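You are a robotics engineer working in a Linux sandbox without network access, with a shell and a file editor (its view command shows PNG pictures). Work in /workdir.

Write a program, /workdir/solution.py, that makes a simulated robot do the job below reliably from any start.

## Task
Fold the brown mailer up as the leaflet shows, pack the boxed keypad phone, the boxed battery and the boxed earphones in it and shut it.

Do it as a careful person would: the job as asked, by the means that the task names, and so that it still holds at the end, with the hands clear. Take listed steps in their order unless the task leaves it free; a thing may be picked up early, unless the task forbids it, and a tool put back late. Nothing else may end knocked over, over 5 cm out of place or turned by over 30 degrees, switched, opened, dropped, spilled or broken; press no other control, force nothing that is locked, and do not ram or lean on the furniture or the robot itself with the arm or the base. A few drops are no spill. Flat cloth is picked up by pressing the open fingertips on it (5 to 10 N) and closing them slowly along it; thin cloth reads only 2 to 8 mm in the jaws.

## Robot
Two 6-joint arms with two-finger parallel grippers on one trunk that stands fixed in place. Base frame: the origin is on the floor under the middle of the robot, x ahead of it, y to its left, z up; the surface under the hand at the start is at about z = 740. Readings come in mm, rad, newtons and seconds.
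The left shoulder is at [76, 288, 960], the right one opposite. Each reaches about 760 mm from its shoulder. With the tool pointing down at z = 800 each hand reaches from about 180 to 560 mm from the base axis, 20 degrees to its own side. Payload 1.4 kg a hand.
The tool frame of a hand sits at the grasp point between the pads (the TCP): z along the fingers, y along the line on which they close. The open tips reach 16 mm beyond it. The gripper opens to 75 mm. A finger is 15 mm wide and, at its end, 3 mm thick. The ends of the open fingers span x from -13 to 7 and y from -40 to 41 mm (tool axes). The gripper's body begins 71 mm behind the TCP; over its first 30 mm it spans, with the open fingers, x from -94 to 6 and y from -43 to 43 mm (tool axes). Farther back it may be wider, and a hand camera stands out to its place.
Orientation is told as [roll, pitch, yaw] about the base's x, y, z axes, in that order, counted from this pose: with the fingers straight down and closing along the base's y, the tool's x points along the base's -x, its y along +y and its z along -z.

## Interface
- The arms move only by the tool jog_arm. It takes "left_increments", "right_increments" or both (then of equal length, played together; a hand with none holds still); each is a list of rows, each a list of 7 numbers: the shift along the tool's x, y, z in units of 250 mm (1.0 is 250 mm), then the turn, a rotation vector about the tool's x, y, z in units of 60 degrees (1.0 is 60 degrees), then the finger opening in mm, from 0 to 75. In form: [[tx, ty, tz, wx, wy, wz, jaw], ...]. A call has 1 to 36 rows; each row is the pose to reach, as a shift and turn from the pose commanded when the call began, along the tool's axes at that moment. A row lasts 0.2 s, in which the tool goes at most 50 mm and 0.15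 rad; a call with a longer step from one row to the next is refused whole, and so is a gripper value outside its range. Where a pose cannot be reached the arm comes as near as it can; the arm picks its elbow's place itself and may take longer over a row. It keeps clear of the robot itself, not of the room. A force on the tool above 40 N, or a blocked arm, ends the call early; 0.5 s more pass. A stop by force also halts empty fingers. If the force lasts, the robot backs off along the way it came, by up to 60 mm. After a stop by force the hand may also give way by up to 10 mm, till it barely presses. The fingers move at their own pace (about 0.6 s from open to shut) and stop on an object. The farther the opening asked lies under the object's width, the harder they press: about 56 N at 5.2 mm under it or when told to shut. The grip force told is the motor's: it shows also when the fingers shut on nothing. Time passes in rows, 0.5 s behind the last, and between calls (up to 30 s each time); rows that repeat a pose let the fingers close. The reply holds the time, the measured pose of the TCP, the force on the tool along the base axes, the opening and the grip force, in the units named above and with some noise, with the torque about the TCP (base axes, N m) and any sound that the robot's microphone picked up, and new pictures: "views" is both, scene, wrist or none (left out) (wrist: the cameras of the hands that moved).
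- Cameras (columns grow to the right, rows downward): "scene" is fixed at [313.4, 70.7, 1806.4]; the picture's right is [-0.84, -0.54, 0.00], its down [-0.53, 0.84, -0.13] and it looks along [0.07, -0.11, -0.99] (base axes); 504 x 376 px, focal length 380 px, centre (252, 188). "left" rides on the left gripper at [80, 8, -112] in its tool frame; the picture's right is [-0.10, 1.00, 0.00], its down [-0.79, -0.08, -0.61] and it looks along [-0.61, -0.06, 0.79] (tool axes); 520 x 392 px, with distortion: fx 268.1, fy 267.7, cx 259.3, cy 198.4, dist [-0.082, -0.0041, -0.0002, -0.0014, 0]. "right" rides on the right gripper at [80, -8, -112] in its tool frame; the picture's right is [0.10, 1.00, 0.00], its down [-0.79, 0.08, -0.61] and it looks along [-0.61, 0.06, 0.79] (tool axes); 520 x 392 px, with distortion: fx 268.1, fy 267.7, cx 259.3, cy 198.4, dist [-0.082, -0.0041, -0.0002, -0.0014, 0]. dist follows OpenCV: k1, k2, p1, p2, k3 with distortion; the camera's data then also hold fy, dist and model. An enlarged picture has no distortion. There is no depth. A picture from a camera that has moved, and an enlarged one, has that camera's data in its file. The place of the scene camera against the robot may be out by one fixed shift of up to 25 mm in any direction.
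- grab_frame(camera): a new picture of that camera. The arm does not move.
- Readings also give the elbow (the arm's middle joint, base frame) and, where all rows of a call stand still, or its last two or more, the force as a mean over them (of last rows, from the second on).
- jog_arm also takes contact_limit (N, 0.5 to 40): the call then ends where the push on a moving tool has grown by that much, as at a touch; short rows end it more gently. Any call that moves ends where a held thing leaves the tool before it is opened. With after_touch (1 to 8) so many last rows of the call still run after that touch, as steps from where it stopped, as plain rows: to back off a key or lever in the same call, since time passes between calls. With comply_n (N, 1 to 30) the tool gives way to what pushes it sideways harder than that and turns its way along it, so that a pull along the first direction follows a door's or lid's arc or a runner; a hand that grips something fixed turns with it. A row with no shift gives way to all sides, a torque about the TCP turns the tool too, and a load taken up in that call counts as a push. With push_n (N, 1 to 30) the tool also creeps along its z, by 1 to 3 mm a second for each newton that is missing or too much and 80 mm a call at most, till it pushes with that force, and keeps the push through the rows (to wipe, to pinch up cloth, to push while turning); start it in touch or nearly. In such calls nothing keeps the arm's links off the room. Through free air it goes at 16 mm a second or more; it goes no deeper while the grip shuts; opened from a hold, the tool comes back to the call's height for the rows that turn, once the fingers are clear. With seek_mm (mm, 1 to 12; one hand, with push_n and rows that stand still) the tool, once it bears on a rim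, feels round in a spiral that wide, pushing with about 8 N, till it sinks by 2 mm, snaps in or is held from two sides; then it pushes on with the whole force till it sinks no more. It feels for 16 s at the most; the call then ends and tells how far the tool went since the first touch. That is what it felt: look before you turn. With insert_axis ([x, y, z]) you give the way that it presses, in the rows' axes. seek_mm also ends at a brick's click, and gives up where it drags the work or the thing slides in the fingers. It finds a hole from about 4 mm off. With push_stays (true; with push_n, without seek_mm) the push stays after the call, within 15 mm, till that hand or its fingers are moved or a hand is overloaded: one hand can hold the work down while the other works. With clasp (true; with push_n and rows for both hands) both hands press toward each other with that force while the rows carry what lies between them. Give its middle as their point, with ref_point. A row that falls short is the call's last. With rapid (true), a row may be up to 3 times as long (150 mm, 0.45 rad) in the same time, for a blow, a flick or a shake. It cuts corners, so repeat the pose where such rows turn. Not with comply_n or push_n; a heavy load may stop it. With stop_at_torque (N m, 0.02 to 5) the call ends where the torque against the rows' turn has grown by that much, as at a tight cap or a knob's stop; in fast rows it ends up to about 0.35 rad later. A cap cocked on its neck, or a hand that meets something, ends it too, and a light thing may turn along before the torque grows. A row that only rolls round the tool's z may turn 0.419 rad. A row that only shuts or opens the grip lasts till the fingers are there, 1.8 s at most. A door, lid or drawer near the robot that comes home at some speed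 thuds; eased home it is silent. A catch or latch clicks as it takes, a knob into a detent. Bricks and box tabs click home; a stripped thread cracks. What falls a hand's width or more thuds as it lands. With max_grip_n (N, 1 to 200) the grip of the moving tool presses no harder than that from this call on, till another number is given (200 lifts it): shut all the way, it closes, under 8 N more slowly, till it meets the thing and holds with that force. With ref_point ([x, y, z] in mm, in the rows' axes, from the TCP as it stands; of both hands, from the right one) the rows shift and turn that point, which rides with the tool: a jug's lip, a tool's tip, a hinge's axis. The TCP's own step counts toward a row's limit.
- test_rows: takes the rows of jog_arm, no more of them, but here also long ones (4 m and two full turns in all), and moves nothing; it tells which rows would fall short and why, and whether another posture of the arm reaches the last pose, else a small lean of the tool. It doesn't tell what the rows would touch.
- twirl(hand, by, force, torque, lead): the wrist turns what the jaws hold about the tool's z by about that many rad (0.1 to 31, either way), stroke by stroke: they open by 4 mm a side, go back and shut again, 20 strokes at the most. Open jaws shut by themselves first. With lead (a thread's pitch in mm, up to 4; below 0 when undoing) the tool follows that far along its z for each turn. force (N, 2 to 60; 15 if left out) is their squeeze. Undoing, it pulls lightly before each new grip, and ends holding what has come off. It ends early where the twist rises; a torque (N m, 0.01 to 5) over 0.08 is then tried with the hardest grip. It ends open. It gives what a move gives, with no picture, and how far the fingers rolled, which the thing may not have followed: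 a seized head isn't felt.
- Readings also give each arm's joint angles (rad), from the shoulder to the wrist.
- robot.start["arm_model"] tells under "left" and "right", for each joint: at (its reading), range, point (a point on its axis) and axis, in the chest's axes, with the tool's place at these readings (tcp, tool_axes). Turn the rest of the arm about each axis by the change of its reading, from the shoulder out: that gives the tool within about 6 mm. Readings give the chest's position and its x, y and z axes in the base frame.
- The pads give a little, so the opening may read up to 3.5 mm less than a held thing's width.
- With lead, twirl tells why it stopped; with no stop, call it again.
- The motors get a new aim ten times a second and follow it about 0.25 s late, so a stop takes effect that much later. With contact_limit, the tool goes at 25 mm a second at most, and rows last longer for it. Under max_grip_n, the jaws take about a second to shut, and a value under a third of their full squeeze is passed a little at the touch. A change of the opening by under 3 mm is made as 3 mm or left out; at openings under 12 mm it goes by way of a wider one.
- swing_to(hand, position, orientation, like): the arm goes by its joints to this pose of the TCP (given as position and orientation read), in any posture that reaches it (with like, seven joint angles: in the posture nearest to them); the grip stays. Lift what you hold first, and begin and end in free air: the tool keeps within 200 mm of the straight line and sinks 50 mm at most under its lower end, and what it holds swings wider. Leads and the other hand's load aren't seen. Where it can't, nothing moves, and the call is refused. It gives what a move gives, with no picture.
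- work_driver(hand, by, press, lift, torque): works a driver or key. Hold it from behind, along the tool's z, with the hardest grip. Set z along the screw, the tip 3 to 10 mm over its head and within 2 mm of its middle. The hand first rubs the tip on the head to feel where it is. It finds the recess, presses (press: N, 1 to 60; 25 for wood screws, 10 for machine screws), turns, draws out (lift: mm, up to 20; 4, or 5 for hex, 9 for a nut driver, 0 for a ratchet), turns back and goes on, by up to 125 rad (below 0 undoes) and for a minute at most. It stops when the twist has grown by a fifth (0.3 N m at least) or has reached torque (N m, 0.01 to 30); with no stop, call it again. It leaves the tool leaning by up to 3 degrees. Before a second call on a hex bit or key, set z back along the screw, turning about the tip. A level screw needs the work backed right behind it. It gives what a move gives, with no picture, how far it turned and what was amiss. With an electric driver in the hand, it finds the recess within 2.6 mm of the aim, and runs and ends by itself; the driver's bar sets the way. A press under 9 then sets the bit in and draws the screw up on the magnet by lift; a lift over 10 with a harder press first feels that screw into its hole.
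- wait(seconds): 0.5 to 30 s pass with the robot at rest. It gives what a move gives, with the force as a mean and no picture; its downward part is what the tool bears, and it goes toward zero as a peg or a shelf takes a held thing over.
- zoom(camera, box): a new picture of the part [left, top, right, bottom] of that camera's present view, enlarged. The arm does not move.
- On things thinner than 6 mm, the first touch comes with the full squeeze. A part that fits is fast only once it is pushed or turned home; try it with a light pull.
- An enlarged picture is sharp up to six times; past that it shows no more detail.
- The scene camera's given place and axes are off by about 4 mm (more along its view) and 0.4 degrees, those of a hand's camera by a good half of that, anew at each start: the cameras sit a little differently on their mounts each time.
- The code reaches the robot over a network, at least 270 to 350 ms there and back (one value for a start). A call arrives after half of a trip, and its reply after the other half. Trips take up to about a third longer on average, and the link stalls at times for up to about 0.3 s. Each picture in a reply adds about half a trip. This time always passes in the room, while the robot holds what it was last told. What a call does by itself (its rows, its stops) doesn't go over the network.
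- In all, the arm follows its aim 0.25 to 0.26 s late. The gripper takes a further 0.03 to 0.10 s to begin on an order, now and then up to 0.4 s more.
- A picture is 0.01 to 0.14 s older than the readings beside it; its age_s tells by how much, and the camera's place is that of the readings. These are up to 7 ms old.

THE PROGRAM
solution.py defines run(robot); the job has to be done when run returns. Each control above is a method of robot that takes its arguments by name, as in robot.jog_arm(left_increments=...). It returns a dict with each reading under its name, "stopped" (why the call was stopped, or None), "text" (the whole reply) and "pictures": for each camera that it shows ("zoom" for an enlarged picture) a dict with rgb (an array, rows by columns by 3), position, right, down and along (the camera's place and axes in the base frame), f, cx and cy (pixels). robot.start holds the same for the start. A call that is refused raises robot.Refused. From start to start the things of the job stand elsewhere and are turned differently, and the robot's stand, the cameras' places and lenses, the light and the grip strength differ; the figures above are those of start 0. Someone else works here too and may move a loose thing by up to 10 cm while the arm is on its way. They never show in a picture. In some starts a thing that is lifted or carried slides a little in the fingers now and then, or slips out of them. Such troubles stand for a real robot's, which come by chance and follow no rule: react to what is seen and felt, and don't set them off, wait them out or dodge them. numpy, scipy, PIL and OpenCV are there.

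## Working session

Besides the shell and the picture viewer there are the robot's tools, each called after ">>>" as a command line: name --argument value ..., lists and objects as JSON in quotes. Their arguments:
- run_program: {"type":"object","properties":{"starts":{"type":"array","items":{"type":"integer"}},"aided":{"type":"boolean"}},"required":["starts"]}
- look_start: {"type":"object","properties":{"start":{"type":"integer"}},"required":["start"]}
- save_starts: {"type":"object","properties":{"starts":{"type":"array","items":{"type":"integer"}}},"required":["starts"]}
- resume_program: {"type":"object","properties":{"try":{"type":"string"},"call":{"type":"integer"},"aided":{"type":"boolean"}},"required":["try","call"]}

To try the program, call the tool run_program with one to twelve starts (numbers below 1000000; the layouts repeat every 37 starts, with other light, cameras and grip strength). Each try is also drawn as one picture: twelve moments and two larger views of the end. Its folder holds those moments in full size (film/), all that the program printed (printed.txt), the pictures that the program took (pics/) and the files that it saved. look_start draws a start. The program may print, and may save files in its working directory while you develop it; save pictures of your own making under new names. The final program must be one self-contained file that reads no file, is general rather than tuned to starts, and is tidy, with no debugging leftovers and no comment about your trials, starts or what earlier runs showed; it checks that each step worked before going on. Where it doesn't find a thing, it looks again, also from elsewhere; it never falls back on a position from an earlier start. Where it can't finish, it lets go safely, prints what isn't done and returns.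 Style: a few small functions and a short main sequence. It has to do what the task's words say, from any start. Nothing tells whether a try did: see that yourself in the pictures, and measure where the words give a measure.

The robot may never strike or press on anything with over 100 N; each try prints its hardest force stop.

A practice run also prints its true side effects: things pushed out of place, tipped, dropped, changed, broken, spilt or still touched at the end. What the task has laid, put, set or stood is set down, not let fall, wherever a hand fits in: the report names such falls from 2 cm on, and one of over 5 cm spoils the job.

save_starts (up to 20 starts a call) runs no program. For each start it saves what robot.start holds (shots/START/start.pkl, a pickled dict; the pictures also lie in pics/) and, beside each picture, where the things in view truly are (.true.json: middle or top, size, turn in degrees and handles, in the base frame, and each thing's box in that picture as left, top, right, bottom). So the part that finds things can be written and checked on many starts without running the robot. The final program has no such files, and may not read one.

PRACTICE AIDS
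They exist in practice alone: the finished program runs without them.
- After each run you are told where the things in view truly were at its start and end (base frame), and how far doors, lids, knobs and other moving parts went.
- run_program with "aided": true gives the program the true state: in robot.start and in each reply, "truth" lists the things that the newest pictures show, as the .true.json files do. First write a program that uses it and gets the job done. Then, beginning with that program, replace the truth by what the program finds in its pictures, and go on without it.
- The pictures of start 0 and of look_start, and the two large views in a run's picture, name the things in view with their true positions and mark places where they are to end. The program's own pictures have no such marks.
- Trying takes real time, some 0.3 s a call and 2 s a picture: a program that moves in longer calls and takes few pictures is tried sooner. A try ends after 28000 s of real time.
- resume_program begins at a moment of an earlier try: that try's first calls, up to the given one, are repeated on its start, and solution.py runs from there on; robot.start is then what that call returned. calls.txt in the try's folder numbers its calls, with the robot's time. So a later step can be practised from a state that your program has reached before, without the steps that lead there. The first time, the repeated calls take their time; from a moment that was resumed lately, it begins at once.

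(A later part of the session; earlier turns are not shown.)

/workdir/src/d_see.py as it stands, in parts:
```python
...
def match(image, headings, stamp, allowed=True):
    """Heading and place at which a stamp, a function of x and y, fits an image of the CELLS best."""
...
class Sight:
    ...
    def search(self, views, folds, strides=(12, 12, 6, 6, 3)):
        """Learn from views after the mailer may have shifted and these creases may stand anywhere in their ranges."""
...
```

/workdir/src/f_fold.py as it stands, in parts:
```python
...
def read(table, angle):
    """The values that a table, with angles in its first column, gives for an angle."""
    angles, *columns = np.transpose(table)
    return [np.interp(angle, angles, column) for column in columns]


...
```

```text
truly, parts that move: brown mailer right front ear turns from 90 (shut) to 0 (open) degrees: -0 at the start, -0 to 0.7 on the way, 0.7 at the end; brown mailer right outer wall turns from 90 (shut) to 0 (open) degrees: -0 at the start, -10.2 to 0.8 on the way, -0 at the end; brown mailer left inner wall turns from 90 (shut) to 0 (open) degrees: -0 at the start, -0 to -0 on the way, -0 at the end; brown mailer right wall top turns from 90 (shut) to 0 (open) degrees: 0 at the start, -0.3 to 4 on the way, 0.1 at the end; brown mailer right inner wall turns from 90 (shut) to 0 (open) degrees: 0 at the start, 0 to 3.7 on the way, 0 at the end; brown mailer left wall top turns from 90 (shut) to 0 (open) degrees: -0 at the start, -0 to -0 on the way, -0 at the end; brown mailer left front ear turns from 90 (shut) to 0 (open) degrees: -0 at the start, -0 to -0 on the way, -0 at the end; brown mailer left outer wall turns from 90 (shut) to 0 (open) degrees: -0 at the start, -0 to 1.6 on the way, 0.2 at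 the end
Trouble: the mailer is not where it was
Trouble: the mailer is not to be found
Trouble: the mailer is not to be found
Trouble: the mailer is not to be found
Trouble: the mailer is not to be found
Trouble: the mailer is not to be found
Trouble: the mailer is not to be found
FAILED raising the back wall 204

start 210: the program ran to its end; ended at 1500 s after 809 calls; force stops 1, the hardest at 40 N; side effects: none; picture: runs/071_start210/film.png
truly, at the start (base frame, mm): brown mailer middle [378.0, -311.0, 741.0], turned -159.0 degrees; boxed keypad phone middle [667.0, -74.0, 749.0], turned -38.0 degrees; brown mailer inside top [379.0, -315.0, 743.0], turned -159.0 degrees; boxed battery middle [143.0, -520.0, 748.0], turned -139.0 degrees; boxed earphones middle [254.0, -584.0, 748.0], turned -12.0 degrees; brown mailer right outer wall middle [257.0, -358.0, 741.0], turned to -0.0 degrees (shut 90.0, open 0.0); brown mailer right back ear middle [298.0, -438.0, 741.0], turned to 0.0 degrees (shut 90.0, open 0.0); brown mailer right wall top middle [224.0, -371.0, 741.0], turned to 0.0 degrees (shut 90.0, open 0.0); brown mailer back wall middle [411.0, -395.0, 741.0], turned to -0.0 degrees (shut 90.0, open 0.0); brown mailer right inner wall middle [192.0, -384.0, 741.0], turned to 0.0 degrees (shut 90.0, open 0.0); brown mailer right front ear middle [233.0, -272.0, 741.0], turned to -0.0 degrees (shut 90.0, open 0.0); brown mailer front wall middle [345.0, -227.0, 741.0], turned to 0.0 degrees (shut 90.0, open 0.0); brown mailer right lid wing middle [341.0, -519.0, 741.0], turned to 0.0 degrees (shut 90.0, open 0.0); brown mailer lid middle [443.0, -478.0, 741.0], turned to -0.0 degrees (shut 90.0, open 0.0); brown mailer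 left front ear middle [458.0, -184.0, 741.0], turned to -0.0 degrees (shut 90.0, open 0.0); brown mailer left back ear middle [523.0, -350.0, 741.0], turned to 0.0 degrees (shut 90.0, open 0.0)
truly, at the end (base frame, mm): brown mailer middle [443.0, -140.0, 741.0], turned -79.0 degrees; boxed keypad phone middle [442.0, -664.0, 749.0], turned -1.0 degrees; brown mailer inside top [447.0, -139.0, 743.0], turned -79.0 degrees; boxed battery middle [143.0, -520.0, 748.0], turned -139.0 degrees; boxed earphones middle [254.0, -584.0, 748.0], turned -12.0 degrees; brown mailer right front ear middle [391.0, -267.0, 772.0], turned to -40.6 degrees (shut 90.0, open 0.0); brown mailer front wall middle [386.0, -151.0, 773.0], turned to 91.0 degrees (shut 90.0, open 0.0); brown mailer right wall top middle [475.0, -302.0, 742.0], turned to 0.4 degrees (shut 90.0, open 0.0); brown mailer right outer wall middle [468.0, -267.0, 742.0], turned to 0.0 degrees (shut 90.0, open 0.0); brown mailer right inner wall middle [481.0, -335.0, 742.0], turned to 0.0 degrees (shut 90.0, open 0.0); brown mailer right back ear middle [533.0, -246.0, 770.0], turned to 5.3 degrees (shut 90.0, open 0.0); brown mailer right lid wing middle [567.0, -228.0, 854.0], turned to 0.6 degrees (shut 90.0, open 0.0); brown mailer left front ear middle [394.0, -54.0, 771.0], turned to 92.9 degrees (shut 90.0, open 0.0); brown mailer back wall middle [513.0, -126.0, 771.0], turned to 68.1 degrees (shut 90.0, open 0.0); brown mailer left inner wall middle [406.0, 56.0, 742.0], turned to -0.1 degrees (shut 90.0, open 0.0); brown mailer lid middle [546.0, -120.0, 853.0], turned to -0.3 degrees (shut 90.0, open 0.0)
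truly, parts that move: brown mailer right outer wall turns from 90 (shut) to 0 (open) degrees: -0 at the start, -8.4 to 1.2 on the way, 0 at the end; brown mailer right back ear turns from 90 (shut) to 0 (open) degrees: 0 at the start, -4 to 33.7 on the way, 5.3 at the end; brown mailer right wall top turns from 90 (shut) to 0 (open) degrees: 0 at the start, -0.3 to 6.4 on the way, 0.4 at the end; brown mailer back wall turns from 90 (shut) to 0 (open) degrees: -0 at the start, -0.1 to 137.8 on the way, 68.1 at the end; brown mailer right inner wall turns from 90 (shut) to 0 (open) degrees: 0 at the start, 0 to 1.9 on the way, 0 at the end; brown mailer right front ear turns from 90 (shut) to 0 (open) degrees: -0 at the start, -73.2 to 44.7 on the way, -40.6 at the end; brown mailer front wall turns from 90 (shut) to 0 (open) degrees: 0 at the start, 0 to 159.5 on the way, 91 at the end; brown mailer right lid wing turns from 90 (shut) to 0 (open) degrees: 0 at the start, 0 to 8.5 on the way, 0.6 at the end
Trouble: an arm met something unforeseen
FAILED folding the left ears 809
```

```bash
cd /workdir; cp solution.py dev/solution_071.py; rm -rf dev/src_071; cp -r src dev/src_071; cat dev/sec.sh; for s in 207 205 203; do echo == $s; dev/sec.sh 071 $s shut 60 200; done
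```

```text
#!/bin/bash
# dev/sec.sh 064 37 6 [lines]: section 6 of the notes
sed -n "/^## $3 /,/^== checkpoint s$3 /p" /workdir/runs/$1_start$2/notes.txt | cut -c1-${5:-190} | head -${4:-60}
== 207
== 205
== 203
```

```bash
cd /workdir; grep -h -B3 "TROUBLE" runs/071_start{200,201,206,207}/notes.txt | cut -c1-260; for s in 90 102 200 201 202 203 204 205 206 207 208 210; do echo $s $(grep -c . runs/071_start$s/notes.txt) $(grep -o "^== .*" runs/071_start$s/notes.txt | head -0); done; head -30 runs/071_start207/notes.txt | cut -c1-200
```

```text
50 found 372 (421.4 3.3) -104.1 M(422 3) h-104 t0 
54 found 366 (407.7 11.9) -67.5 M(408 12) h-67 t0 
  STOP 56 stopped in row 23 (right hand): the force on the tool passed its limit at 40 N (the readings are fro
56 TROUBLE an arm met something unforeseen @lay_out:1639 place_blank:884 stroke:846 drag:836 move:713 l(-144 -29 7) F(0.0 0.0 0.0) r(163 -14 2) F(0.0 -0.0 0.0) M(389 8) h-15 t0 
--
475 90 160 r(-21 71 23) F(-0.1 0.5 -2.3) w26.7 g1  iR=59.1 oR=90.3
476 14 r(-21 89 24) F(0.5 0.7 -1.1) w15.9 g17  iR=95.3 rR=75
  STOP 477 stopped in row 4 (left hand): the force on the tool passed its limit at 40 N (the readings are from 
477 TROUBLE an arm met something unforeseen @fold_side:1302 lock_side:1258 move:713 l(-58 50 39) F(0.0 0.0 0.0) w2.6 g52 r(-21 93 24) F(0.0 -0.0 0.0) w8.7 g36 M(426 -2) h-1 t0 iR=101.8 rR=78.5
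--
37 found 384 (487.6 91.6) -124.6  
41 found 363 (452.5 88.7) -76.2 M(464 86) h-76 t0 
  STOP 43 stopped in row 16 (right hand): the force on the tool passed its limit at 40 N (the readings are fro
43 TROUBLE an arm met something unforeseen @lay_out:1639 place_blank:884 stroke:846 drag:836 move:713 l(-135 21 8) F(0.0 0.0 0.0) r(138 180 3) F(0.0 -0.0 0.0) M(432 73) h-52 t0 
--
36 found 350 (386.7 -63.5) 86.4 M(390 -59) h87 t0 
40 found 376 (395.4 -52.0) 42.2 M(398 -48) h43 t0 
  STOP 42 stopped in row 16 (right hand): the force on the tool passed its limit at 40 N (the readings are fro
42 TROUBLE an arm met something unforeseen @lay_out:1639 place_blank:884 stroke:846 drag:836 move:713 l(18 145 7) F(0.0 0.0 0.0) r(-87 167 2) F(0.0 -0.0 0.0) M(397 -33) h31 t0 
90 227
102 226
200 230
201 223
202 225
203 221
204 230
205 224
206 271
207 237
208 59
210 119
## 0 finding the mailer
9 seen [[139, 174, 193, 191, 128, 195, 181], [143, 146, 213, 129, 115, 247, 186]] M(397 -42) h136 t0 
   real 76
== checkpoint s0 10 t=0
## 1 laying it out
23 hover phone (346 301 740) 129 True  
24 grip l(276 -218 12) F(0.1 0.0 -0.3) w53.4 g59  
27 down l(327 -255 13) F(-0.3 -0.6 -3.4) w53.4 g59  
31 found 332 (395.5 -47.7) 135.8  
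36 found 350 (386.7 -63.5) 86.4 M(390 -59) h87 t0 
40 found 376 (395.4 -52.0) 42.2 M(398 -48) h43 t0 
  STOP 42 stopped in row 16 (right hand): the force on the tool passed its limit at 40 N (the readings are fro
42 TROUBLE an arm met something unforeseen @lay_out:1639 place_blank:884 stroke:846 drag:836 move:713 l(18 145 7) F(0.0 0.0 0.0) r(-87 167 2) F(0.0 -0.0 0.0) M(397 -33) h31 t0 
52 found 383 (395.4 -36.9) 30.5  
66 found 385 (395.1 -36.4) 30.5  
70 found 377 (402.3 -12.0) 16.2 M(404 -8) h17 t0 
74 found 382 (396.1 -12.2) 7.3 M(397 -8) h8 t0 
   real 355
== checkpoint s1 74 t=0
## 2 raising the back wall
75  see 495 (395.7 -13.3) 7.3 /(397 -8) 8 bac=-0.1/None
78  see 504 (392.4 -10.3) 3.1 /(394 -5) 4 bac=-0.0/None
85  see 198 (393.7 -9.6) 3.0 /(394 -5) 3 beL=9.2/9.7
89 3 l(108 96 9) F(1.4 -5.3 4.0) w75.0 g0 M(395 -5) h3 t0 beL=31.1 bac=5.3
99 pried l(84 91 46) F(-3.8 -6.8 8.3) w75.0 g0 M(396 -6) h2 t0 beL=25.7 bac=63.7
101  see 101 (394.8 -11.4) 1.4 /(396 -6) 2 bac=25.3/25.7 beL=13.4/14.8
104  see 400 (395.0 -11.3) 1.6 /(396 -6) 2 bac=25.4/None
110 55 l(142 108 92) F(3.8 -4.6 5.0) r(-38 24 3) F(3.6 0.0 -16.9) M(398 -7) h1 t0 wL=11.8 beL=14.7 bac=49.6 lid=2.7
113 75 l(102 107 121) F(0.3 -2.3 2.4) r(-38 24 4) F(5.6 -0.4 -17.1) M(398 -7) h1 t2 wL=10.4 fro=2.1 bac=66.7 lid=5.3
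116 95 l(54 107 127) F(-1.6 -0.3 0.6) r(-38 24 4) F(6.9 -0.6 -13.8) M(398 -7) h1 t0 wL=7.1 bac=91.5
```

```bash
cd /workdir; for s in 207 205 203; do echo == $s; dev/sec.sh 071 $s 14 60 230; done; echo; dev/sec.sh 071 207 11 60 230;  dev/sec.sh 071 207 12 60 230; dev/sec.sh 071 207 13 60 230
```

```text
== 207
## 14 shutting the lid
684  see 445 (412.1 -13.6) 0.7 /(412 -9) 1 lid=-2.1/-1.4 tuc=77.9/74.2
688 stop r(64 21 13) F(0.7 -1.5 -0.7)  
689 stop r(63 25 -1) F(0.7 -1.5 -9.5) M(411 -8) h1 t0 
690 over l(29 -16 199) F(0.4 -0.5 0.0) w51.6 g0  
699 10 l(11 -16 160) F(-0.6 -0.0 -1.2) w38.0 g1 r(63 24 -0) F(0.6 -1.4 -9.6)  tuc=119.3 bac=90.6 lid=5.7
707 25 l(-13 -16 144) F(-2.3 0.5 -2.9) w38.8 g3 r(63 25 -0) F(0.6 -1.4 -9.6)  tuc=121.5 lid=19.9
711 40 l(-32 -16 120) F(-2.1 0.7 -2.7) w46.0 g2 r(63 24 -0) F(0.6 -1.4 -9.6) M(404 -8) h0 t0 tuc=127.8 lid=31.1 wR=85.5
713 52 l(-40 -16 102) F(-1.3 0.3 -3.6) w46.2 g3 r(63 25 -0) F(0.6 -1.4 -9.6)  tuc=128.9 lid=43.4 wR=87.9 wL=87.9
715 62 l(-46 -16 84) F(-0.7 0.0 -4.4) w46.2 g3 r(63 24 -0) F(0.6 -1.4 -9.6)  lid=55.9
  STOP 716 stopped in row 2 (left hand): the held thing left the tool; the commanded pose is now the measured o
720 74 l(-48 -16 67) F(0.0 0.8 -3.9) w43.8 g3 r(65 25 -1) F(0.1 -1.2 -9.9) M(406 -10) h1 t0 tuc=126.7 lid=71.5
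721 open l(-13 -12 77) F(-1.6 0.2 -3.2) w70.0 g1 M(394 -8) h0 t0 lid=79.9 tuc=98.1 fro=89.1
722 pressed l(-13 -12 75) F(3.7 -2.4 -14.2) w69.6 g0  lid=80.9
723 up l(-52 150 254) F(0.1 0.2 2.7) w69.8 g0  
724  see 403 (391.6 -12.3) -0.9 /(394 -8) 0 lid=83.9/None tuc=90.0/None
   real 2914
== checkpoint s14 724 t=1399
== 205
## 14 shutting the lid
625  see 496 (418.4 18.5) -0.3 /(419 19) 0 lid=-1.5/-1.3 tuc=83.9/80.5
632 stop r(63 20 11) F(2.5 -2.8 1.5)  
633 stop r(63 26 -0) F(1.5 -2.7 -10.1) M(418 19) h-1 t0 
634 over l(26 -18 193) F(0.4 0.5 1.0) w52.7 g0  
641 10 l(11 -14 160) F(-0.3 0.9 -1.0) w38.1 g1 r(63 26 -0) F(1.0 -2.3 -10.2) M(418 20) h-1 t0 tuc=118.9 bac=90.4 lid=5.8
649 25 l(-14 -16 144) F(-2.3 0.4 -2.3) w38.8 g3 r(62 26 -0) F(1.0 -2.3 -10.2)  tuc=120.5 lid=20.1
653 40 l(-30 -16 122) F(-1.8 0.9 -2.4) w46.2 g3 r(63 26 -0) F(1.0 -2.3 -10.2)  lid=33.2
655 52 l(-43 -15 100) F(-0.5 0.9 -2.6) w46.2 g2 r(63 26 -0) F(1.0 -2.3 -10.2)  tuc=117.8 lid=50.9
660 62 l(-47 -14 83) F(0.3 1.6 0.3) w45.9 g1 r(63 26 -0) F(1.0 -2.3 -10.2)  tuc=116.2 lid=62.4
663 74 l(-46 -14 68) F(2.0 -0.9 -3.7) w43.5 g2 r(63 26 -0) F(0.9 -2.1 -10.3) M(419 20) h0 t0 tuc=120.4 lid=70.9
664 open l(-12 -15 76) F(-2.1 0.6 -2.2) w67.7 g1 M(403 20) h-1 t0 lid=80.8 tuc=97.5
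665 pressed l(-14 -15 65) F(1.3 -0.6 -9.4) w70.7 g0  lid=91.2 tuc=88.4
666 up l(-51 148 257) F(-0.4 0.6 2.3) w70.7 g0  lid=85.7 tuc=93.6
667  see 578 (401.1 20.0) -1.0 /(403 20) -1 lid=87.5/None tuc=87.4/None
   real 2887
== checkpoint s14 667 t=1277
== 203
## 14 shutting the lid
613  see 528 (419.1 6.7) 2.4 /(423 4) 2 lid=-2.2/-1.2 tuc=77.7/75.3
617 stop r(64 20 11) F(1.7 -2.2 0.3)  
618 stop r(62 25 -1) F(0.1 -1.4 -10.5) M(422 4) h2 t0 
619 over l(29 -16 199) F(0.2 -0.2 0.2) w51.8 g0  
627 10 l(10 -15 159) F(-0.0 0.8 -1.8) w38.2 g1 r(62 25 -0) F(0.1 -1.4 -10.6)  tuc=120.1 bac=90.4 lid=5.7
635 25 l(-11 -15 145) F(-2.3 -0.4 -2.9) w40.0 g2 r(62 25 -0) F(0.1 -1.4 -10.6) M(419 5) h3 t0 tuc=124.1 lid=14.5
640 40 l(-29 -17 122) F(-2.2 0.8 -3.1) w44.6 g3 r(62 25 -0) F(0.1 -1.4 -10.6) M(413 3) h2 t0 tuc=130.8 lid=24.9
644 52 l(-39 -17 103) F(-1.9 1.2 -4.3) w44.8 g3 r(62 25 -0) F(0.1 -1.4 -10.6)  lid=39.1 wR=87.5 wL=87.4
646 62 l(-49 -14 82) F(-0.5 1.1 -4.5) w44.8 g3 r(62 25 -0) F(0.1 -1.4 -10.6)  tuc=128.6 lid=58.2
  STOP 648 stopped in row 1 (left hand): the held thing left the tool; the commanded pose is now the measured o
651 74 l(-50 -15 65) F(1.6 0.9 -4.7) w44.8 g3 r(64 26 -1) F(0.5 -1.8 -10.6) M(418 3) h3 t0 tuc=122.8 lid=72.3
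652 open l(-13 -9 75) F(-1.5 0.0 -2.6) w69.9 g1 M(406 8) h2 t0 lid=81.4 tuc=97.1
653 pressed l(-14 -9 64) F(1.2 -1.3 -10.0) w69.8 g0  lid=91.1 tuc=88.5
654 up l(-52 151 258) F(0.6 -0.8 1.1) w69.8 g0  
655  see 438 (399.3 10.4) 2.3 /(406 8) 2 lid=87.5/None tuc=88.2/None
   real 2800
== checkpoint s14 655 t=1322

## 11 folding the tuck flap
592  see 391 (414.7 -14.4) -0.0 /(416 -9) 0 lid=3.8/0.3 tuc=2.6/0.1
594 grip r(61 72 135) F(1.2 -1.5 -8.9) w2.2 g59 M(417 -9) h0 t0 wR=-0.2
596 at l(80 6 213) F(0.1 0.0 0.2)  
617 peak True l(29 5 200) F(-2.8 0.3 -1.4) M(412 -11) h4 t0 tuc=50.8 wR=1.8 lid=2.2 bac=90.8
618 off l(42 84 251) F(-0.4 1.0 2.5) M(414 -10) h2 t0 lid=0.6 tuc=29.6
618 broken r(58 71 135) F(1.8 -1.5 -8.9) w2.2 g59  
620 at l(56 7 220) F(0.2 -0.3 -0.2)  
635 peak True l(33 6 152) F(1.5 -0.0 -3.9) M(414 -9) h2 t0 tuc=142.9
636 off l(21 85 229) F(-0.8 0.8 2.5)  tuc=74.3
636 bent r(59 71 135) F(1.5 -1.3 -8.8) w2.2 g60  
638  see 391 (414.3 -12.6) 0.2 /(415 -8) 1 lid=4.4/0.5 tuc=75.1/74.3
   real 2606
== checkpoint s11 638 t=1238
## 12 folding the left wing
639  see 423 (414.1 -12.0) -0.0 /(415 -8) 1 lid=3.8/0.5 wL=2.6/1.1
643  see 218 (411.3 -13.2) 0.3 /(413 -9) 1 bac=89.4/90.1
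645 at l(69 124 110) F(1.2 -0.9 0.1) M(413 -9) h1 t0 
658 peak True l(50 48 110) F(3.4 -2.4 -0.6) M(413 -8) h1 t0 wL=164.2 lid=-4.6
659 off l(17 168 144) F(-1.0 1.5 1.5)  wL=85.2 bac=89 lid=-1.4
661  see 487 (412.7 -13.7) 0.4 /(413 -8) 1 lid=-1.6/-1.4 wL=82.1/85.2
   real 2703
== checkpoint s12 661 t=1286
## 13 folding the right wing
662  see 443 (412.9 -14.1) 0.6 /(413 -8) 1 lid=-2.0/-1.4 wR=1.5/0.6
666  see 199 (409.4 -14.0) 0.3 /(412 -9) 1 bac=90.0/89.3
668 at r(72 124 114) F(2.5 -1.9 -0.3) M(412 -9) h1 t0 
680 peak True r(52 50 109) F(5.4 -4.6 -1.2)  wR=160.4 lid=-4.5
681 off r(20 169 152) F(1.8 -1.0 0.8)  wR=82.7 lid=-1.4
683  see 467 (411.8 -14.0) 0.4 /(412 -9) 1 lid=-1.8/-1.4 wR=81.0/82.7
   real 2798
== checkpoint s13 683 t=1333
```

View /workdir/runs/071_start207/film.png

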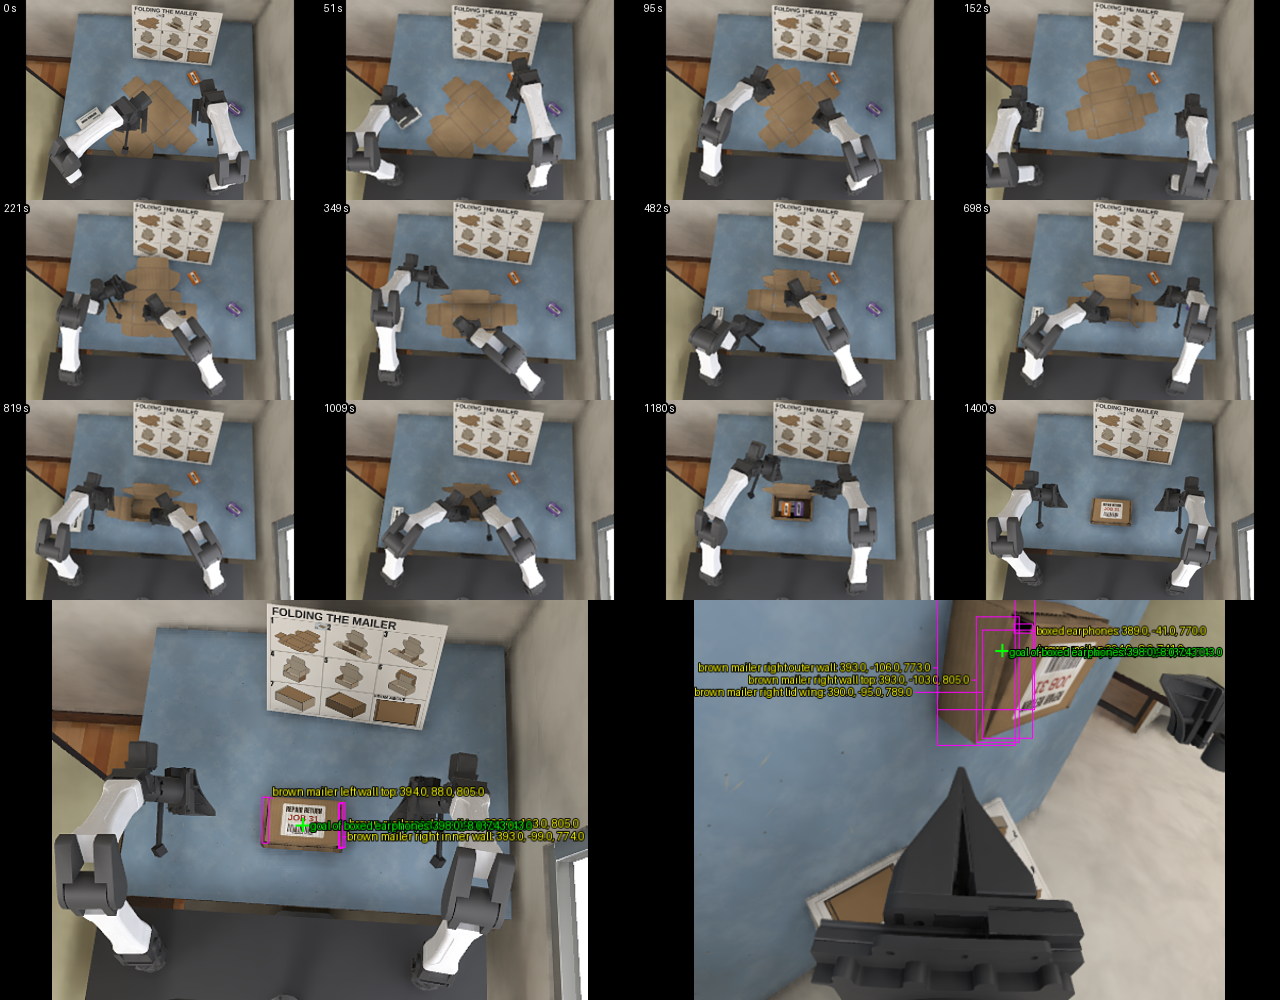

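```bash
cd /workdir; cat > /tmp/lid.py <<'EOF'
import glob,re
for f in sorted(glob.glob('runs/0[67]*_start*/notes.txt')):
    s=open(f).read()
    m=re.search(r'^## 14.*',s,re.S|re.M)
    if not m: continue
    t=m.group(0)
    def last(k,txt):
        v=re.findall(r'\b%s=(?:[-\d.]+/)?([-\d.]+)(?![\d./])'%k,txt); return v[-1] if v else None
    pre=s[:m.start()]+t.split('\n')[1]
    L=[l for l in t.split('\n') if re.match(r'\d+ (74|open|pressed|up) ',l) or ' see ' in l]
    print(f[5:-10],'tuck',last('tuc',pre),'wL',last('wL',pre),'wR',last('wR',pre),'|',' ; '.join((l.split()[1]+' '+' '.join(re.findall(r'l\([^)]*\)|M\([^)]*\)|lid=\S+|\(\d+\.\d [^)]*\)',l))) for l in L))
EOF
python /tmp/lid.py | cut -c1-330
```

```text
064_start68 tuck 58.8 wL 87.0 wR 86.0 | see (430.8 -3.4) lid=-3.8/-1.3 ; 74 l(-43 -19 72) (0.2 -1.0 -10.5) M(345 -18) lid=44.3 ; open l(-31 -1 60) M(286 -20) lid=23 ; pressed l(-41 12 26) M(250 -20) lid=16.6 ; up l(-50 149 255) ; see (508.8 11.6) lid=91.0/None ; see (670.8 253.6) ; see (859.8 141.6) ; see (859.8 144.6) ; see (85
064_start71 tuck 75.4 wL 88.3 wR 85.1 | see (432.3 -17.1) lid=-1.7/-1.4 ; 74 l(-47 -15 69) (1.5 0.1 -3.5) lid=70.4 ; open l(-11 -12 78) M(422 -13) lid=78.5 ; pressed l(-12 -11 64) (0.5 -0.7 -8.9) lid=91.1 ; up l(-53 149 257) ; see (418.6 -12.6) lid=86.6/None
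066_start40 tuck 78.9 wL 82.2 wR 88.1 | see (413.4 -14.2) lid=-1.6/-1.4 ; 74 l(-46 -16 69) (1.7 -1.5 -5.3) (0.7 -1.3 -10.6) M(412 -11) lid=68.1 ; open l(-15 -14 76) M(398 -10) lid=79.9 ; pressed l(-16 -13 64) (1.5 -0.8 -9.4) lid=91.1 ; up l(-51 146 257) ; see (396.5 -11.6) lid=87.5/None
066_start43 tuck 73.6 wL 85.2 wR 85.7 | see (408.0 -8.2) lid=-2.9/-1.4 ; 74 l(-46 -15 67) (1.9 -1.2 -4.6) (0.4 -1.3 -10.8) M(414 -11) lid=70.6 ; open l(-16 -15 76) M(394 -8) lid=79.2 ; pressed l(-16 -14 63) (1.4 -0.7 -9.4) lid=91.1 ; up l(-51 148 258) ; see (386.9 -4.3) lid=87.1/None
066_start47 tuck 72.7 wL 85.1 wR 89.6 | see (431.0 -6.3) lid=-1.2/-1.4 ; 74 l(-45 -15 68) (1.4 -1.1 -4.2) M(440 -2) lid=70.8 ; open l(-11 -13 78) M(422 -1) lid=77.4 ; pressed l(-12 -12 65) (1.2 -0.8 -9.2) lid=91.2 ; up l(-50 149 257) (0.0 0.1 1.6) ; see (411.8 -6.9) lid=87.6/None
066_start51 tuck 79.6 wL 86.4 wR 88.9 | see (418.8 -10.7) lid=-2.1/-1.4 ; 74 l(-46 -15 66) (1.3 -1.6 -4.1) (0.2 -0.3 -10.3) lid=72.1 ; open l(-14 -13 76) M(407 -8) lid=79.4 ; pressed l(-13 -12 65) (1.3 -0.9 -9.5) lid=91.1 ; up l(-50 148 257) ; see (398.9 -6.4) lid=87.4/None
066_start55 tuck 78.5 wL 85.8 wR 82.1 | see (419.8 -5.6) lid=-1.6/-1.4 ; 74 l(-44 -16 69) (0.4 -0.5 -4.7) M(424 -4) lid=67.6 ; open l(-8 -14 81) M(416 -3) lid=75.3 ; pressed l(-10 -14 65) (0.2 -0.0 -8.1) lid=91.1 ; up l(-50 150 256) ; see (406.9 -3.8) lid=87.5/None
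066_start58 tuck 81.0 wL 83.7 wR 92.1 | see (415.3 -8.1) lid=-2.3/-1.3 ; 74 l(-45 -14 69) (2.8 -1.5 -5.3) (0.6 -2.0 -10.3) lid=71.2 ; open l(-16 -15 75) M(406 -5) lid=81.9 ; pressed l(-16 -14 65) (1.7 -0.9 -10.0) lid=91.2 ; up l(-52 148 256) ; see (395.0 -5.4) lid=87.6/None
066_start59 tuck 72.9 wL 84.9 wR 83.9 | see (420.9 -9.2) lid=-2.4/-1.3 ; 74 l(-47 -15 69) (1.7 -1.2 -4.5) (0.7 -1.2 -10.5) M(419 -2) lid=71.9 ; open l(-8 -15 79) M(406 -2) lid=77.3 ; pressed l(-10 -13 66) (0.8 -0.8 -9.4) M(405 -2) lid=91.1 ; up l(-51 150 257) M(406 -2) ; see (405.3 -9.2) lid=87.2/None
066_start70 tuck 78.1 wL 84.9 wR 90.0 | see (419.5 -10.9) lid=-1.2/-1.3 ; 74 l(-44 -15 69) (1.0 -0.8 -4.5) (0.2 -1.1 -10.7) M(415 -14) lid=67.3 ; open l(-12 -14 77) M(404 -11) lid=78.6 ; pressed l(-13 -14 64) (1.0 -0.7 -9.0) lid=91.1 ; up l(-51 147 255) ; see (402.0 -6.1) lid=87.6/None
068_start2 tuck 79.6 wL 86.7 wR 85.9 | see (426.1 21.4) lid=0.5/-1.3 ; 74 l(-44 -16 70) (1.7 -0.5 -4.6) M(424 22) lid=69.3 ; open l(-14 -11 77) M(406 25) lid=79.6 ; pressed l(-15 -11 66) (1.7 -1.2 -10.1) lid=91.2 ; up l(-48 149 258) (0.3 -0.1 1.3) ; see (407.2 25.4) lid=87.9/None
068_start34 tuck 71.2 wL 87.5 wR 85.3 | see (423.8 22.2) lid=0.7/-1.2 ; 74 l(-45 -15 70) (2.2 -0.4 -4.6) (0.3 -1.1 -10.6) M(427 20) lid=70.2 ; open l(-9 -13 82) M(412 22) lid=73.3 ; pressed l(-11 -12 65) (0.6 -0.7 -8.7) lid=91.1 ; up l(-51 149 257) ; see (408.2 24.9) lid=88.1/None
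068_start43 tuck 79.3 wL 86.5 wR 87.3 | see (431.4 19.6) lid=-1.1/-1.3 ; 74 l(-45 -17 68) (0.0 -0.6 -10.3) M(437 18) lid=69.4 ; open l(-14 -13 77) M(418 20) lid=77.6 ; pressed l(-14 -11 63) (1.1 -0.8 -9.0) lid=91.1 ; up l(-51 149 259) (0.0 -0.1 1.3) ; see (411.7 22.8) lid=87.6/None
068_start44 tuck 75.1 wL 85.5 wR 86.0 | see (411.6 22.5) lid=-0.7/-1.4 ; 74 l(-47 -17 69) (0.5 0.8 -4.1) (0.6 -1.1 -10.2) M(411 16) lid=68.9 ; open l(-13 -12 76) M(400 18) lid=80.1 ; pressed l(-14 -10 64) (1.2 -1.0 -9.6) lid=91.1 ; up l(-52 151 255) (0.2 0.0 2.2) ; see (391.1 23.8) lid=87.9/None
068_start48 tuck 77.1 wL 89.6 wR 88.4 | see (416.6 20.3) lid=-2.4/-1.4 ; 74 l(-47 -15 67) (1.1 -1.0 -4.1) (1.3 -2.1 -10.4) M(417 16) lid=71.3 ; open l(-13 -14 77) M(397 17) lid=77.7 ; pressed l(-14 -13 65) (1.3 -0.8 -9.6) lid=91.2 ; up l(-51 147 255) lid=90.2 ; see (394.6 23.2) lid=87.8/None
068_start49 tuck 73.6 wL 82.8 wR 86.6 | see (420.5 21.9) lid=-1.0/-1.3 ; 74 l(-45 -16 68) (0.3 -0.6 -10.1) lid=70.5 ; open l(-12 -17 79) M(405 18) lid=77.1 ; pressed l(-13 -16 65) (0.9 -0.4 -8.9) lid=91.2 ; up l(-51 150 256) ; see (401.1 24.1) lid=87.8/None
069_start100 tuck 72.1 wL 87.0 wR 86.7 | see (417.9 -3.7) lid=-1.2/-1.4 ; 74 l(-46 -14 69) (2.2 -1.8 -5.7) (0.9 -1.8 -9.6) M(411 -2) lid=69.1 ; open l(-10 -13 80) M(398 -4) lid=75.1 ; pressed l(-12 -12 64) (0.7 -0.8 -8.9) lid=91.1 ; up l(-52 147 258) ; see (403.1 -4.7) lid=87.4/None
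069_start130 tuck 77.7 wL 89.4 wR 93.4 | see (421.9 1.0) lid=-1.9/-1.3 ; 74 l(-50 -17 65) (0.2 0.6 -3.0) M(411 0) lid=72.2 ; open l(-16 -13 75) M(393 3) lid=78.7 ; pressed l(-15 -11 63) (1.5 -0.9 -9.3) lid=91.2 ; up l(-51 149 256) (0.0 0.2 1.9) lid=88.9 ; see (399.9 4.3) lid=87.9/None
069_start61 tuck 75.3 wL 87.1 wR 87.0 | see (413.7 20.0) lid=-0.5/-1.4 ; 74 l(-47 -15 69) (2.1 -0.3 -5.0) (0.6 -1.3 -10.9) M(414 27) lid=69.7 ; open l(-12 -15 79) M(400 27) lid=76.6 ; pressed l(-13 -14 65) (0.9 -0.5 -9.1) lid=91.1 ; up l(-51 147 257) ; see (395.9 22.3) lid=87.8/None
069_start66 tuck 49.9 wL 90.2 wR 84.9 | see (422.8 19.1) lid=-1.7/-1.3 ; 74 l(-47 -17 71) (3.2 -2.7 -10.0) (0.6 -1.7 -10.6) lid=85.6 ; open l(-16 -15 78) M(305 33) ; pressed l(-15 -14 76) (4.8 -2.4 -15.7) ; up l(-50 147 257) lid=53.2 ; see (350.3 30.7) lid=87.4/None
069_start78 tuck 57.3 wL 88.1 wR 85.7 | see (427.9 29.6) lid=0.8/-1.3 ; 74 l(-40 -17 74) M(329 17) lid=44.3 ; open l(-20 -8 71) M(273 16) lid=23.8 ; pressed l(-23 0 46) M(266 15) ; up l(-50 149 256) ; see (503.5 26.0) lid=91.0/22.9 ; see (721.4 57.3) ; see (721.6 54.6) ; see (720.9 57.9) ; see (722.1 49.0) ; see (721.0 55.2) ; s
069_start82 tuck 79.4 wL 85.3 wR 90.2 | see (415.6 -0.9) lid=1.3/-1.4 ; 74 l(-44 -15 71) (1.0 -0.8 -4.7) (0.8 -1.7 -10.7) M(405 3) lid=67.3 ; open l(-14 -11 76) M(392 5) lid=80.2 ; pressed l(-15 -12 65) (1.2 -1.1 -9.8) lid=91.2 ; up l(-50 148 259) lid=87.4 ; see (397.9 2.0) lid=88.4/None
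069_start88 tuck 74.5 wL 81.2 wR 94.3 | see (416.0 2.0) lid=-0.9/-1.4 ; 74 l(-46 -14 68) (1.9 -1.3 -4.6) (0.2 -0.8 -10.1) lid=70.9 ; open l(-14 -10 75) M(406 4) lid=80.7 ; pressed l(-15 -10 64) (1.4 -1.0 -9.8) lid=91.2 ; up l(-53 152 254) ; see (394.1 3.9) lid=87.6/None
069_start91 tuck 79.2 wL 85.8 wR 89.2 | see (410.1 -8.6) lid=-1.6/-1.1 ; 74 l(-48 -15 66) (1.5 -1.1 -5.5) (0.8 -2.0 -10.7) M(415 -10) lid=72 ; open l(-12 -14 76) M(399 -9) lid=78.8 ; pressed l(-14 -15 64) (1.0 -0.5 -9.2) lid=91.1 ; up l(-52 149 255) ; see (391.0 -7.5) lid=87.3/None
069_start96 tuck 78.4 wL 86.3 wR 87.2 | see (412.1 -9.9) lid=-1.6/-1.4 ; 74 l(-46 -15 67) (1.9 -0.9 -4.8) (0.5 -1.2 -10.4) M(411 -3) lid=72.4 ; open l(-8 -13 80) M(396 -1) lid=76.2 ; pressed l(-10 -14 66) (0.5 -0.8 -9.4) lid=91.5 ; up l(-51 148 257) ; see (394.8 -7.5) lid=87.6/None
070_start104 tuck 81.6 wL 86.7 wR 86.9 | see (412.3 -9.7) lid=-0.2/-1.4 ; 74 l(-46 -14 68) (1.8 -0.9 -4.1) (0.8 -1.4 -10.6) M(423 -6) lid=69.7 ; open l(-15 -14 76) M(406 -6) lid=79.2 ; pressed l(-16 -13 64) (1.3 -0.5 -9.1) lid=91.1 ; up l(-49 146 254) ; see (391.0 -7.4) lid=88.0/None
070_start106 tuck 76.9 wL 88.4 wR 87.0 | see (419.3 23.1) lid=-1.7/-1.3 ; 74 l(-46 -15 68) (1.9 -1.6 -5.2) (0.9 -1.7 -10.5) M(419 25) lid=69.9 ; open l(-8 -13 82) M(408 26) lid=72.6 ; pressed l(-11 -13 64) (0.3 -0.7 -8.6) lid=91.1 ; up l(-50 146 256) ; see (405.1 26.4) lid=87.7/None
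070_start109 tuck 79.4 wL 83.0 wR 87.8 | see (426.0 2.2) lid=-1.2/-1.3 ; 74 l(-49 -14 68) (2.2 -0.8 -5.2) (0.1 -0.5 -10.2) M(422 2) lid=70.8 ; open l(-11 -13 79) M(412 4) lid=77.2 ; pressed l(-12 -12 65) (0.9 -0.9 -9.2) lid=91.1 ; up l(-51 149 256) ; see (410.2 4.9) lid=87.4/None
070_start110 tuck 75.3 wL 84.6 wR 86.9 | see (416.1 20.7) lid=-2.3/-1.4 ; 74 l(-46 -15 68) (2.0 -0.5 -4.7) (0.5 -1.3 -10.6) M(420 23) lid=70.5 ; open l(-12 -13 79) M(403 27) lid=77 ; pressed l(-13 -13 65) (1.3 -0.8 -9.6) lid=91.1 ; up l(-50 148 257) ; see (396.1 25.1) lid=88.1/None
070_start78 tuck 76.6 wL 83.1 wR 86.1 | see (418.7 21.3) lid=1.0/-1.2 ; 74 l(-45 -16 69) (0.1 0.2 -4.0) M(418 18) lid=69.2 ; open l(-13 -12 78) M(403 19) lid=78.4 ; pressed l(-13 -11 65) (1.0 -0.7 -9.3) lid=91.1 ; up l(-51 149 258) ; see (401.2 20.8) lid=87.8/None
070_start89 tuck 75.4 wL 85.0 wR 84.1 | see (419.4 6.9) lid=-0.9/-1.4 ; 74 l(-46 -15 70) (2.7 -0.5 -6.2) (0.3 -1.3 -11.0) lid=69.6 ; open l(-12 -12 81) M(406 13) lid=76.6 ; pressed l(-13 -12 66) (1.2 -0.9 -9.9) lid=91.2 ; up l(-50 150 257) ; see (404.8 8.7) lid=87.8/None
071_start102 tuck 79.9 wL 83.3 wR 96.7 | see (422.8 24.3) lid=-2.0/-1.4 ; 74 l(-46 -15 66) (1.8 -1.5 -4.8) (0.7 -2.0 -10.7) lid=71.5 ; open l(-13 -16 77) M(412 27) lid=78.9 ; pressed l(-14 -15 65) (0.9 -0.4 -9.2) lid=91.1 ; up l(-52 147 256) ; see (401.4 26.8) lid=87.3/None
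071_start200 tuck 80.8 wL 88.0 wR 91.6 | see (406.0 -2.0) lid=-3.2/-1.4 ; see (409.3 -3.0) ; see (410.6 -2.5) lid=-2.3/-1.0 ; 74 l(-47 -14 67) (3.0 -1.6 -5.1) (0.6 -1.6 -10.6) M(411 -3) lid=72.5 ; open l(-15 -12 75) M(391 -1) lid=80.5 ; pressed l(-15 -12 65) (1.8 -1.0 -10.3) lid=91.1 ; up l(-49 150 258) ; see (389.6 0.4) lid=87.
071_start201 tuck 77.5 wL 89.9 wR 85.5 | see (414.8 -1.5) lid=-1.6/-1.3 ; 74 l(-50 -14 67) (2.3 -0.5 -5.1) lid=71.6 ; open l(-12 -14 79) M(406 -1) lid=77.8 ; pressed l(-13 -13 65) (1.2 -0.4 -9.3) lid=91.1 ; up l(-52 149 258) (0.0 0.2 0.9) ; see (396.4 -0.6) lid=87.3/None
071_start202 tuck 76.4 wL 80.2 wR 95.3 | see (408.4 -13.5) lid=-2.1/-1.4 ; 74 l(-46 -17 67) (1.8 -1.8 -4.7) (0.7 -1.9 -10.4) lid=70.9 ; open l(-14 -16 77) M(394 -18) lid=77.6 ; pressed l(-14 -16 64) (1.3 -0.6 -9.3) lid=91.1 ; up l(-51 147 257) ; see (386.9 -12.0) lid=87.6/None
071_start203 tuck 75.3 wL 85.5 wR 84.4 | see (419.1 6.7) lid=-2.2/-1.2 ; 74 l(-50 -15 65) (1.6 0.9 -4.7) (0.5 -1.8 -10.6) M(418 3) lid=72.3 ; open l(-13 -9 75) M(406 8) lid=81.4 ; pressed l(-14 -9 64) (1.2 -1.3 -10.0) lid=91.1 ; up l(-52 151 258) (0.6 -0.8 1.1) ; see (399.3 10.4) lid=87.5/None
071_start204 tuck 73.5 wL 82.1 wR 87.6 | see (418.5 0.1) lid=-1.5/-1.4 ; 74 l(-46 -14 67) (2.3 -1.7 -5.4) M(410 1) lid=71.1 ; open l(-6 -15 83) M(397 -1) lid=69.9 ; pressed l(-9 -14 64) (0.0 -0.0 -7.8) M(396 0) lid=91.1 ; up l(-51 149 258) ; see (399.3 2.6) lid=87.8/None
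071_start205 tuck 80.5 wL 88.6 wR 93.3 | see (418.4 18.5) lid=-1.5/-1.3 ; 74 l(-46 -14 68) (2.0 -0.9 -3.7) (0.9 -2.1 -10.3) M(419 20) lid=70.9 ; open l(-12 -15 76) M(403 20) lid=80.8 ; pressed l(-14 -15 65) (1.3 -0.6 -9.4) lid=91.2 ; up l(-51 148 257) lid=85.7 ; see (401.1 20.0) lid=87.5/None
071_start206 tuck 81.7 wL 87.0 wR 88.0 | see (411.0 19.0) lid=0.4/-1.4 ; 74 l(-45 -14 71) (1.4 -0.3 -3.8) (0.5 -1.2 -10.8) lid=68.2 ; open l(3 -17 94) M(418 15) lid=60.6 ; pressed l(6 -19 91) (2.9 -3.2 -16.4) ; up l(-51 150 257) M(409 18) lid=36 ; see (397.8 22.3) lid=40.3/None ; see (399.8 21.8) lid=39.3/36.0 ; 74 l(-45 -16 70)
071_start207 tuck 74.2 wL 85.2 wR 82.7 | see (412.1 -13.6) lid=-2.1/-1.4 ; 74 l(-48 -16 67) (0.0 0.8 -3.9) (0.1 -1.2 -9.9) M(406 -10) lid=71.5 ; open l(-13 -12 77) M(394 -8) lid=79.9 ; pressed l(-13 -12 75) (3.7 -2.4 -14.2) lid=80.9 ; up l(-52 150 254) (0.1 0.2 2.7) ; see (391.6 -12.3) lid=83.9/None
071_start90 tuck 74.1 wL 91.3 wR 87.1 | see (411.2 -0.1) lid=0.4/-1.2 ; 74 l(-47 -14 71) (2.9 -2.4 -6.2) (0.8 -0.7 -10.1) lid=69.4 ; open l(-18 -9 72) M(402 7) lid=85.6 ; pressed l(-19 -9 65) (2.3 -1.7 -11.3) lid=91.2 ; up l(-52 148 260) (0.6 -0.9 1.1) ; see (390.7 5.6) lid=88.0/None
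```

```bash
cd /workdir; cut -c1-230 runs/071_start208/notes.txt | tail -42
```

```text
== checkpoint s1 51 t=0
## 2 raising the back wall
52  see 370 (407.5 -135.3) 15.1 /(418 -132) 16 bac=-0.0/None
55  see 367 (414.7 -122.0) 16.6 /(425 -119) 17 bac=-0.1/None
62  see 180 (428.4 -123.8) 16.6 /(425 -119) 17 beR=14.0/14.2
66 3 r(107 89 9) F(0.5 -3.0 3.3) w74.9 g0 M(425 -119) h17 t0 beR=30.2 bac=7
81 pried r(87 92 49) F(-3.9 -6.6 1.1) w74.9 g0 M(426 -119) h17 t0 beR=53.8 bac=50.7
83  see 88 (407.4 -120.7) 17.0 /(426 -119) 18 bac=15.9/20.1 beR=21.1/24.7
86  see 271 (415.7 -121.7) 17.2 /(426 -120) 18 bac=19.5/None
93 55 l(141 109 94) F(-0.7 -1.6 1.4) r(-34 21 0) F(0.9 0.2 -12.5) M(428 -120) h17 t1 wL=15.4 bac=46 lid=4.1 beR=24.6
96 75 l(102 107 121) F(-2.0 -0.5 0.9) r(-35 20 2) F(2.0 0.6 -12.3) M(428 -120) h17 t2 bac=65 lid=5.6
99 95 l(53 108 126) F(-1.7 -0.2 -0.3) r(-35 20 2) F(2.9 0.6 -10.4) M(428 -120) h17 t0 wL=12.9 bac=90.6
104 122 l(-7 109 109) F(-2.3 -1.5 -1.9) r(-28 20 7) F(1.9 0.3 -9.0) M(430 -119) h19 t3 wL=17.9 bac=113.4 lid=12.6 oR=-9.3
106  see 56 (416.1 -122.2) 19.6 /(426 -119) 20 bac=53.2/53.5 beL=-3.4/0.1 beR=22.6/22.8
111 75 l(95 107 117) F(-0.6 0.1 0.1) r(-2 189 -1) F(0.5 -2.7 -14.6) w66.1 g0 M(425 -119) h20 t1 wL=9.4 oR=0.8 beR=22.8 lid=0.8 bac=71.6
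114 95 l(57 108 127) F(-0.8 -0.4 -0.1) r(-2 189 -1) F(0.5 -2.7 -14.6) w66.1 g0 M(425 -119) h20 t0 lid=2
118 122 l(-3 107 110) F(-1.6 0.3 -0.9) r(-2 189 -1) F(0.6 -2.7 -14.7) w66.1 g0 M(425 -120) h20 t2 wL=10.1 iR=3.7 rR=4 oR=-10.2 lid=6.3 oL=1.4
122 132 l(2 68 72) F(-1.3 -0.9 -2.3) r(-2 189 -1) F(0.5 -2.7 -14.4) w66.1 g0 M(424 -119) h20 t1 iR=1.7 rR=2.2 wL=7.7 oR=-5.1 lid=4.9 beR=8.3 bac=128.2
126 142 l(18 30 39) F(-1.7 -2.2 -6.1) r(-2 189 -1) F(0.5 -2.7 -14.4) w66.1 g0 M(424 -119) h20 t0 iR=0.3 rR=-0.3 bac=137.5 lid=1.6 oR=-0 beR=-3.6 beL=-4 oL=-0
130 155 l(19 27 28) F(-5.6 -0.7 -9.9) r(-2 189 -1) F(0.5 -2.7 -14.4) w66.1 g0  bac=143.9 beR=-17.4 beL=-15.7
134 170 l(15 28 22) F(-5.8 -3.2 -20.9) r(-2 189 -1) F(0.5 -2.7 -14.4) w66.1 g0  bac=150.6 beL=-35.2 beR=-36
136  see 10 (390.8 -43.6) 16.6 /(420 -120) 21 bac=15.0/None beL=-50.0/-17.0 beR=-23.0/-10.7
136 TROUBLE the mailer is not where it was @raise_wall:1112 push_back:1063 measure:752 l(-29 189 170) F(-0.2 0.6 0.7) r(-3 188 -0) F(0.5 -2.5 -14.4) w66.1 g0 M(420 -120) h21 t0 beR=-10.7 wR=1.7 beL=-17
146  see 19 (323.4 71.5) 57.9 /(421 -119) 21 
146 found 19 (323.4 71.5) 57.9 M(421 -119) h21 t0 bac=88.7
146 TROUBLE the mailer is not to be found @find_again:863 l(190 183 162) F(0.1 0.0 -1.2) r(-367 169 159) F(-0.2 -0.1 0.6)  
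156  see 17 (330.8 55.5) 41.9 /(421 -119) 21 
156 found 17 (330.8 55.5) 41.9  
156 TROUBLE the mailer is not to be found @find_again:863 l(137 244 161) F(0.2 0.1 -0.6) r(-302 248 160) F(-0.1 -0.1 -0.3)  
166  see 11 (325.4 128.3) 30.9 /(421 -119) 21 
166 found 11 (325.4 128.3) 30.9  
166 TROUBLE the mailer is not to be found @find_again:863 l(54 202 160) F(0.2 0.1 0.4) r(-283 365 160) F(-0.1 0.1 -0.2)  
176  see 10 (332.7 116.5) 24.0 /(421 -119) 21 
176 found 10 (332.7 116.5) 24.0  
176 TROUBLE the mailer is not to be found @find_again:863 l(29 222 161) F(-0.1 -0.1 -0.4) r(-238 383 161) F(-0.2 -0.0 -0.4)  
186  see 14 (332.0 115.4) 24.3 /(421 -119) 21 
186 found 14 (332.0 115.4) 24.3  
186 TROUBLE the mailer is not to be found @find_again:863 l(30 221 161) F(0.1 0.2 -1.0) r(-241 381 160) F(-0.0 -0.0 -0.0)  
196  see 11 (332.1 114.6) 24.8 /(421 -119) 21 
196 found 11 (332.1 114.6) 24.8  
196 TROUBLE the mailer is not to be found @find_again:863 l(34 223 162) F(-0.1 -0.1 -1.2) r(-242 377 160) F(-0.2 0.1 0.5)  
FAILED raising the back wall
```

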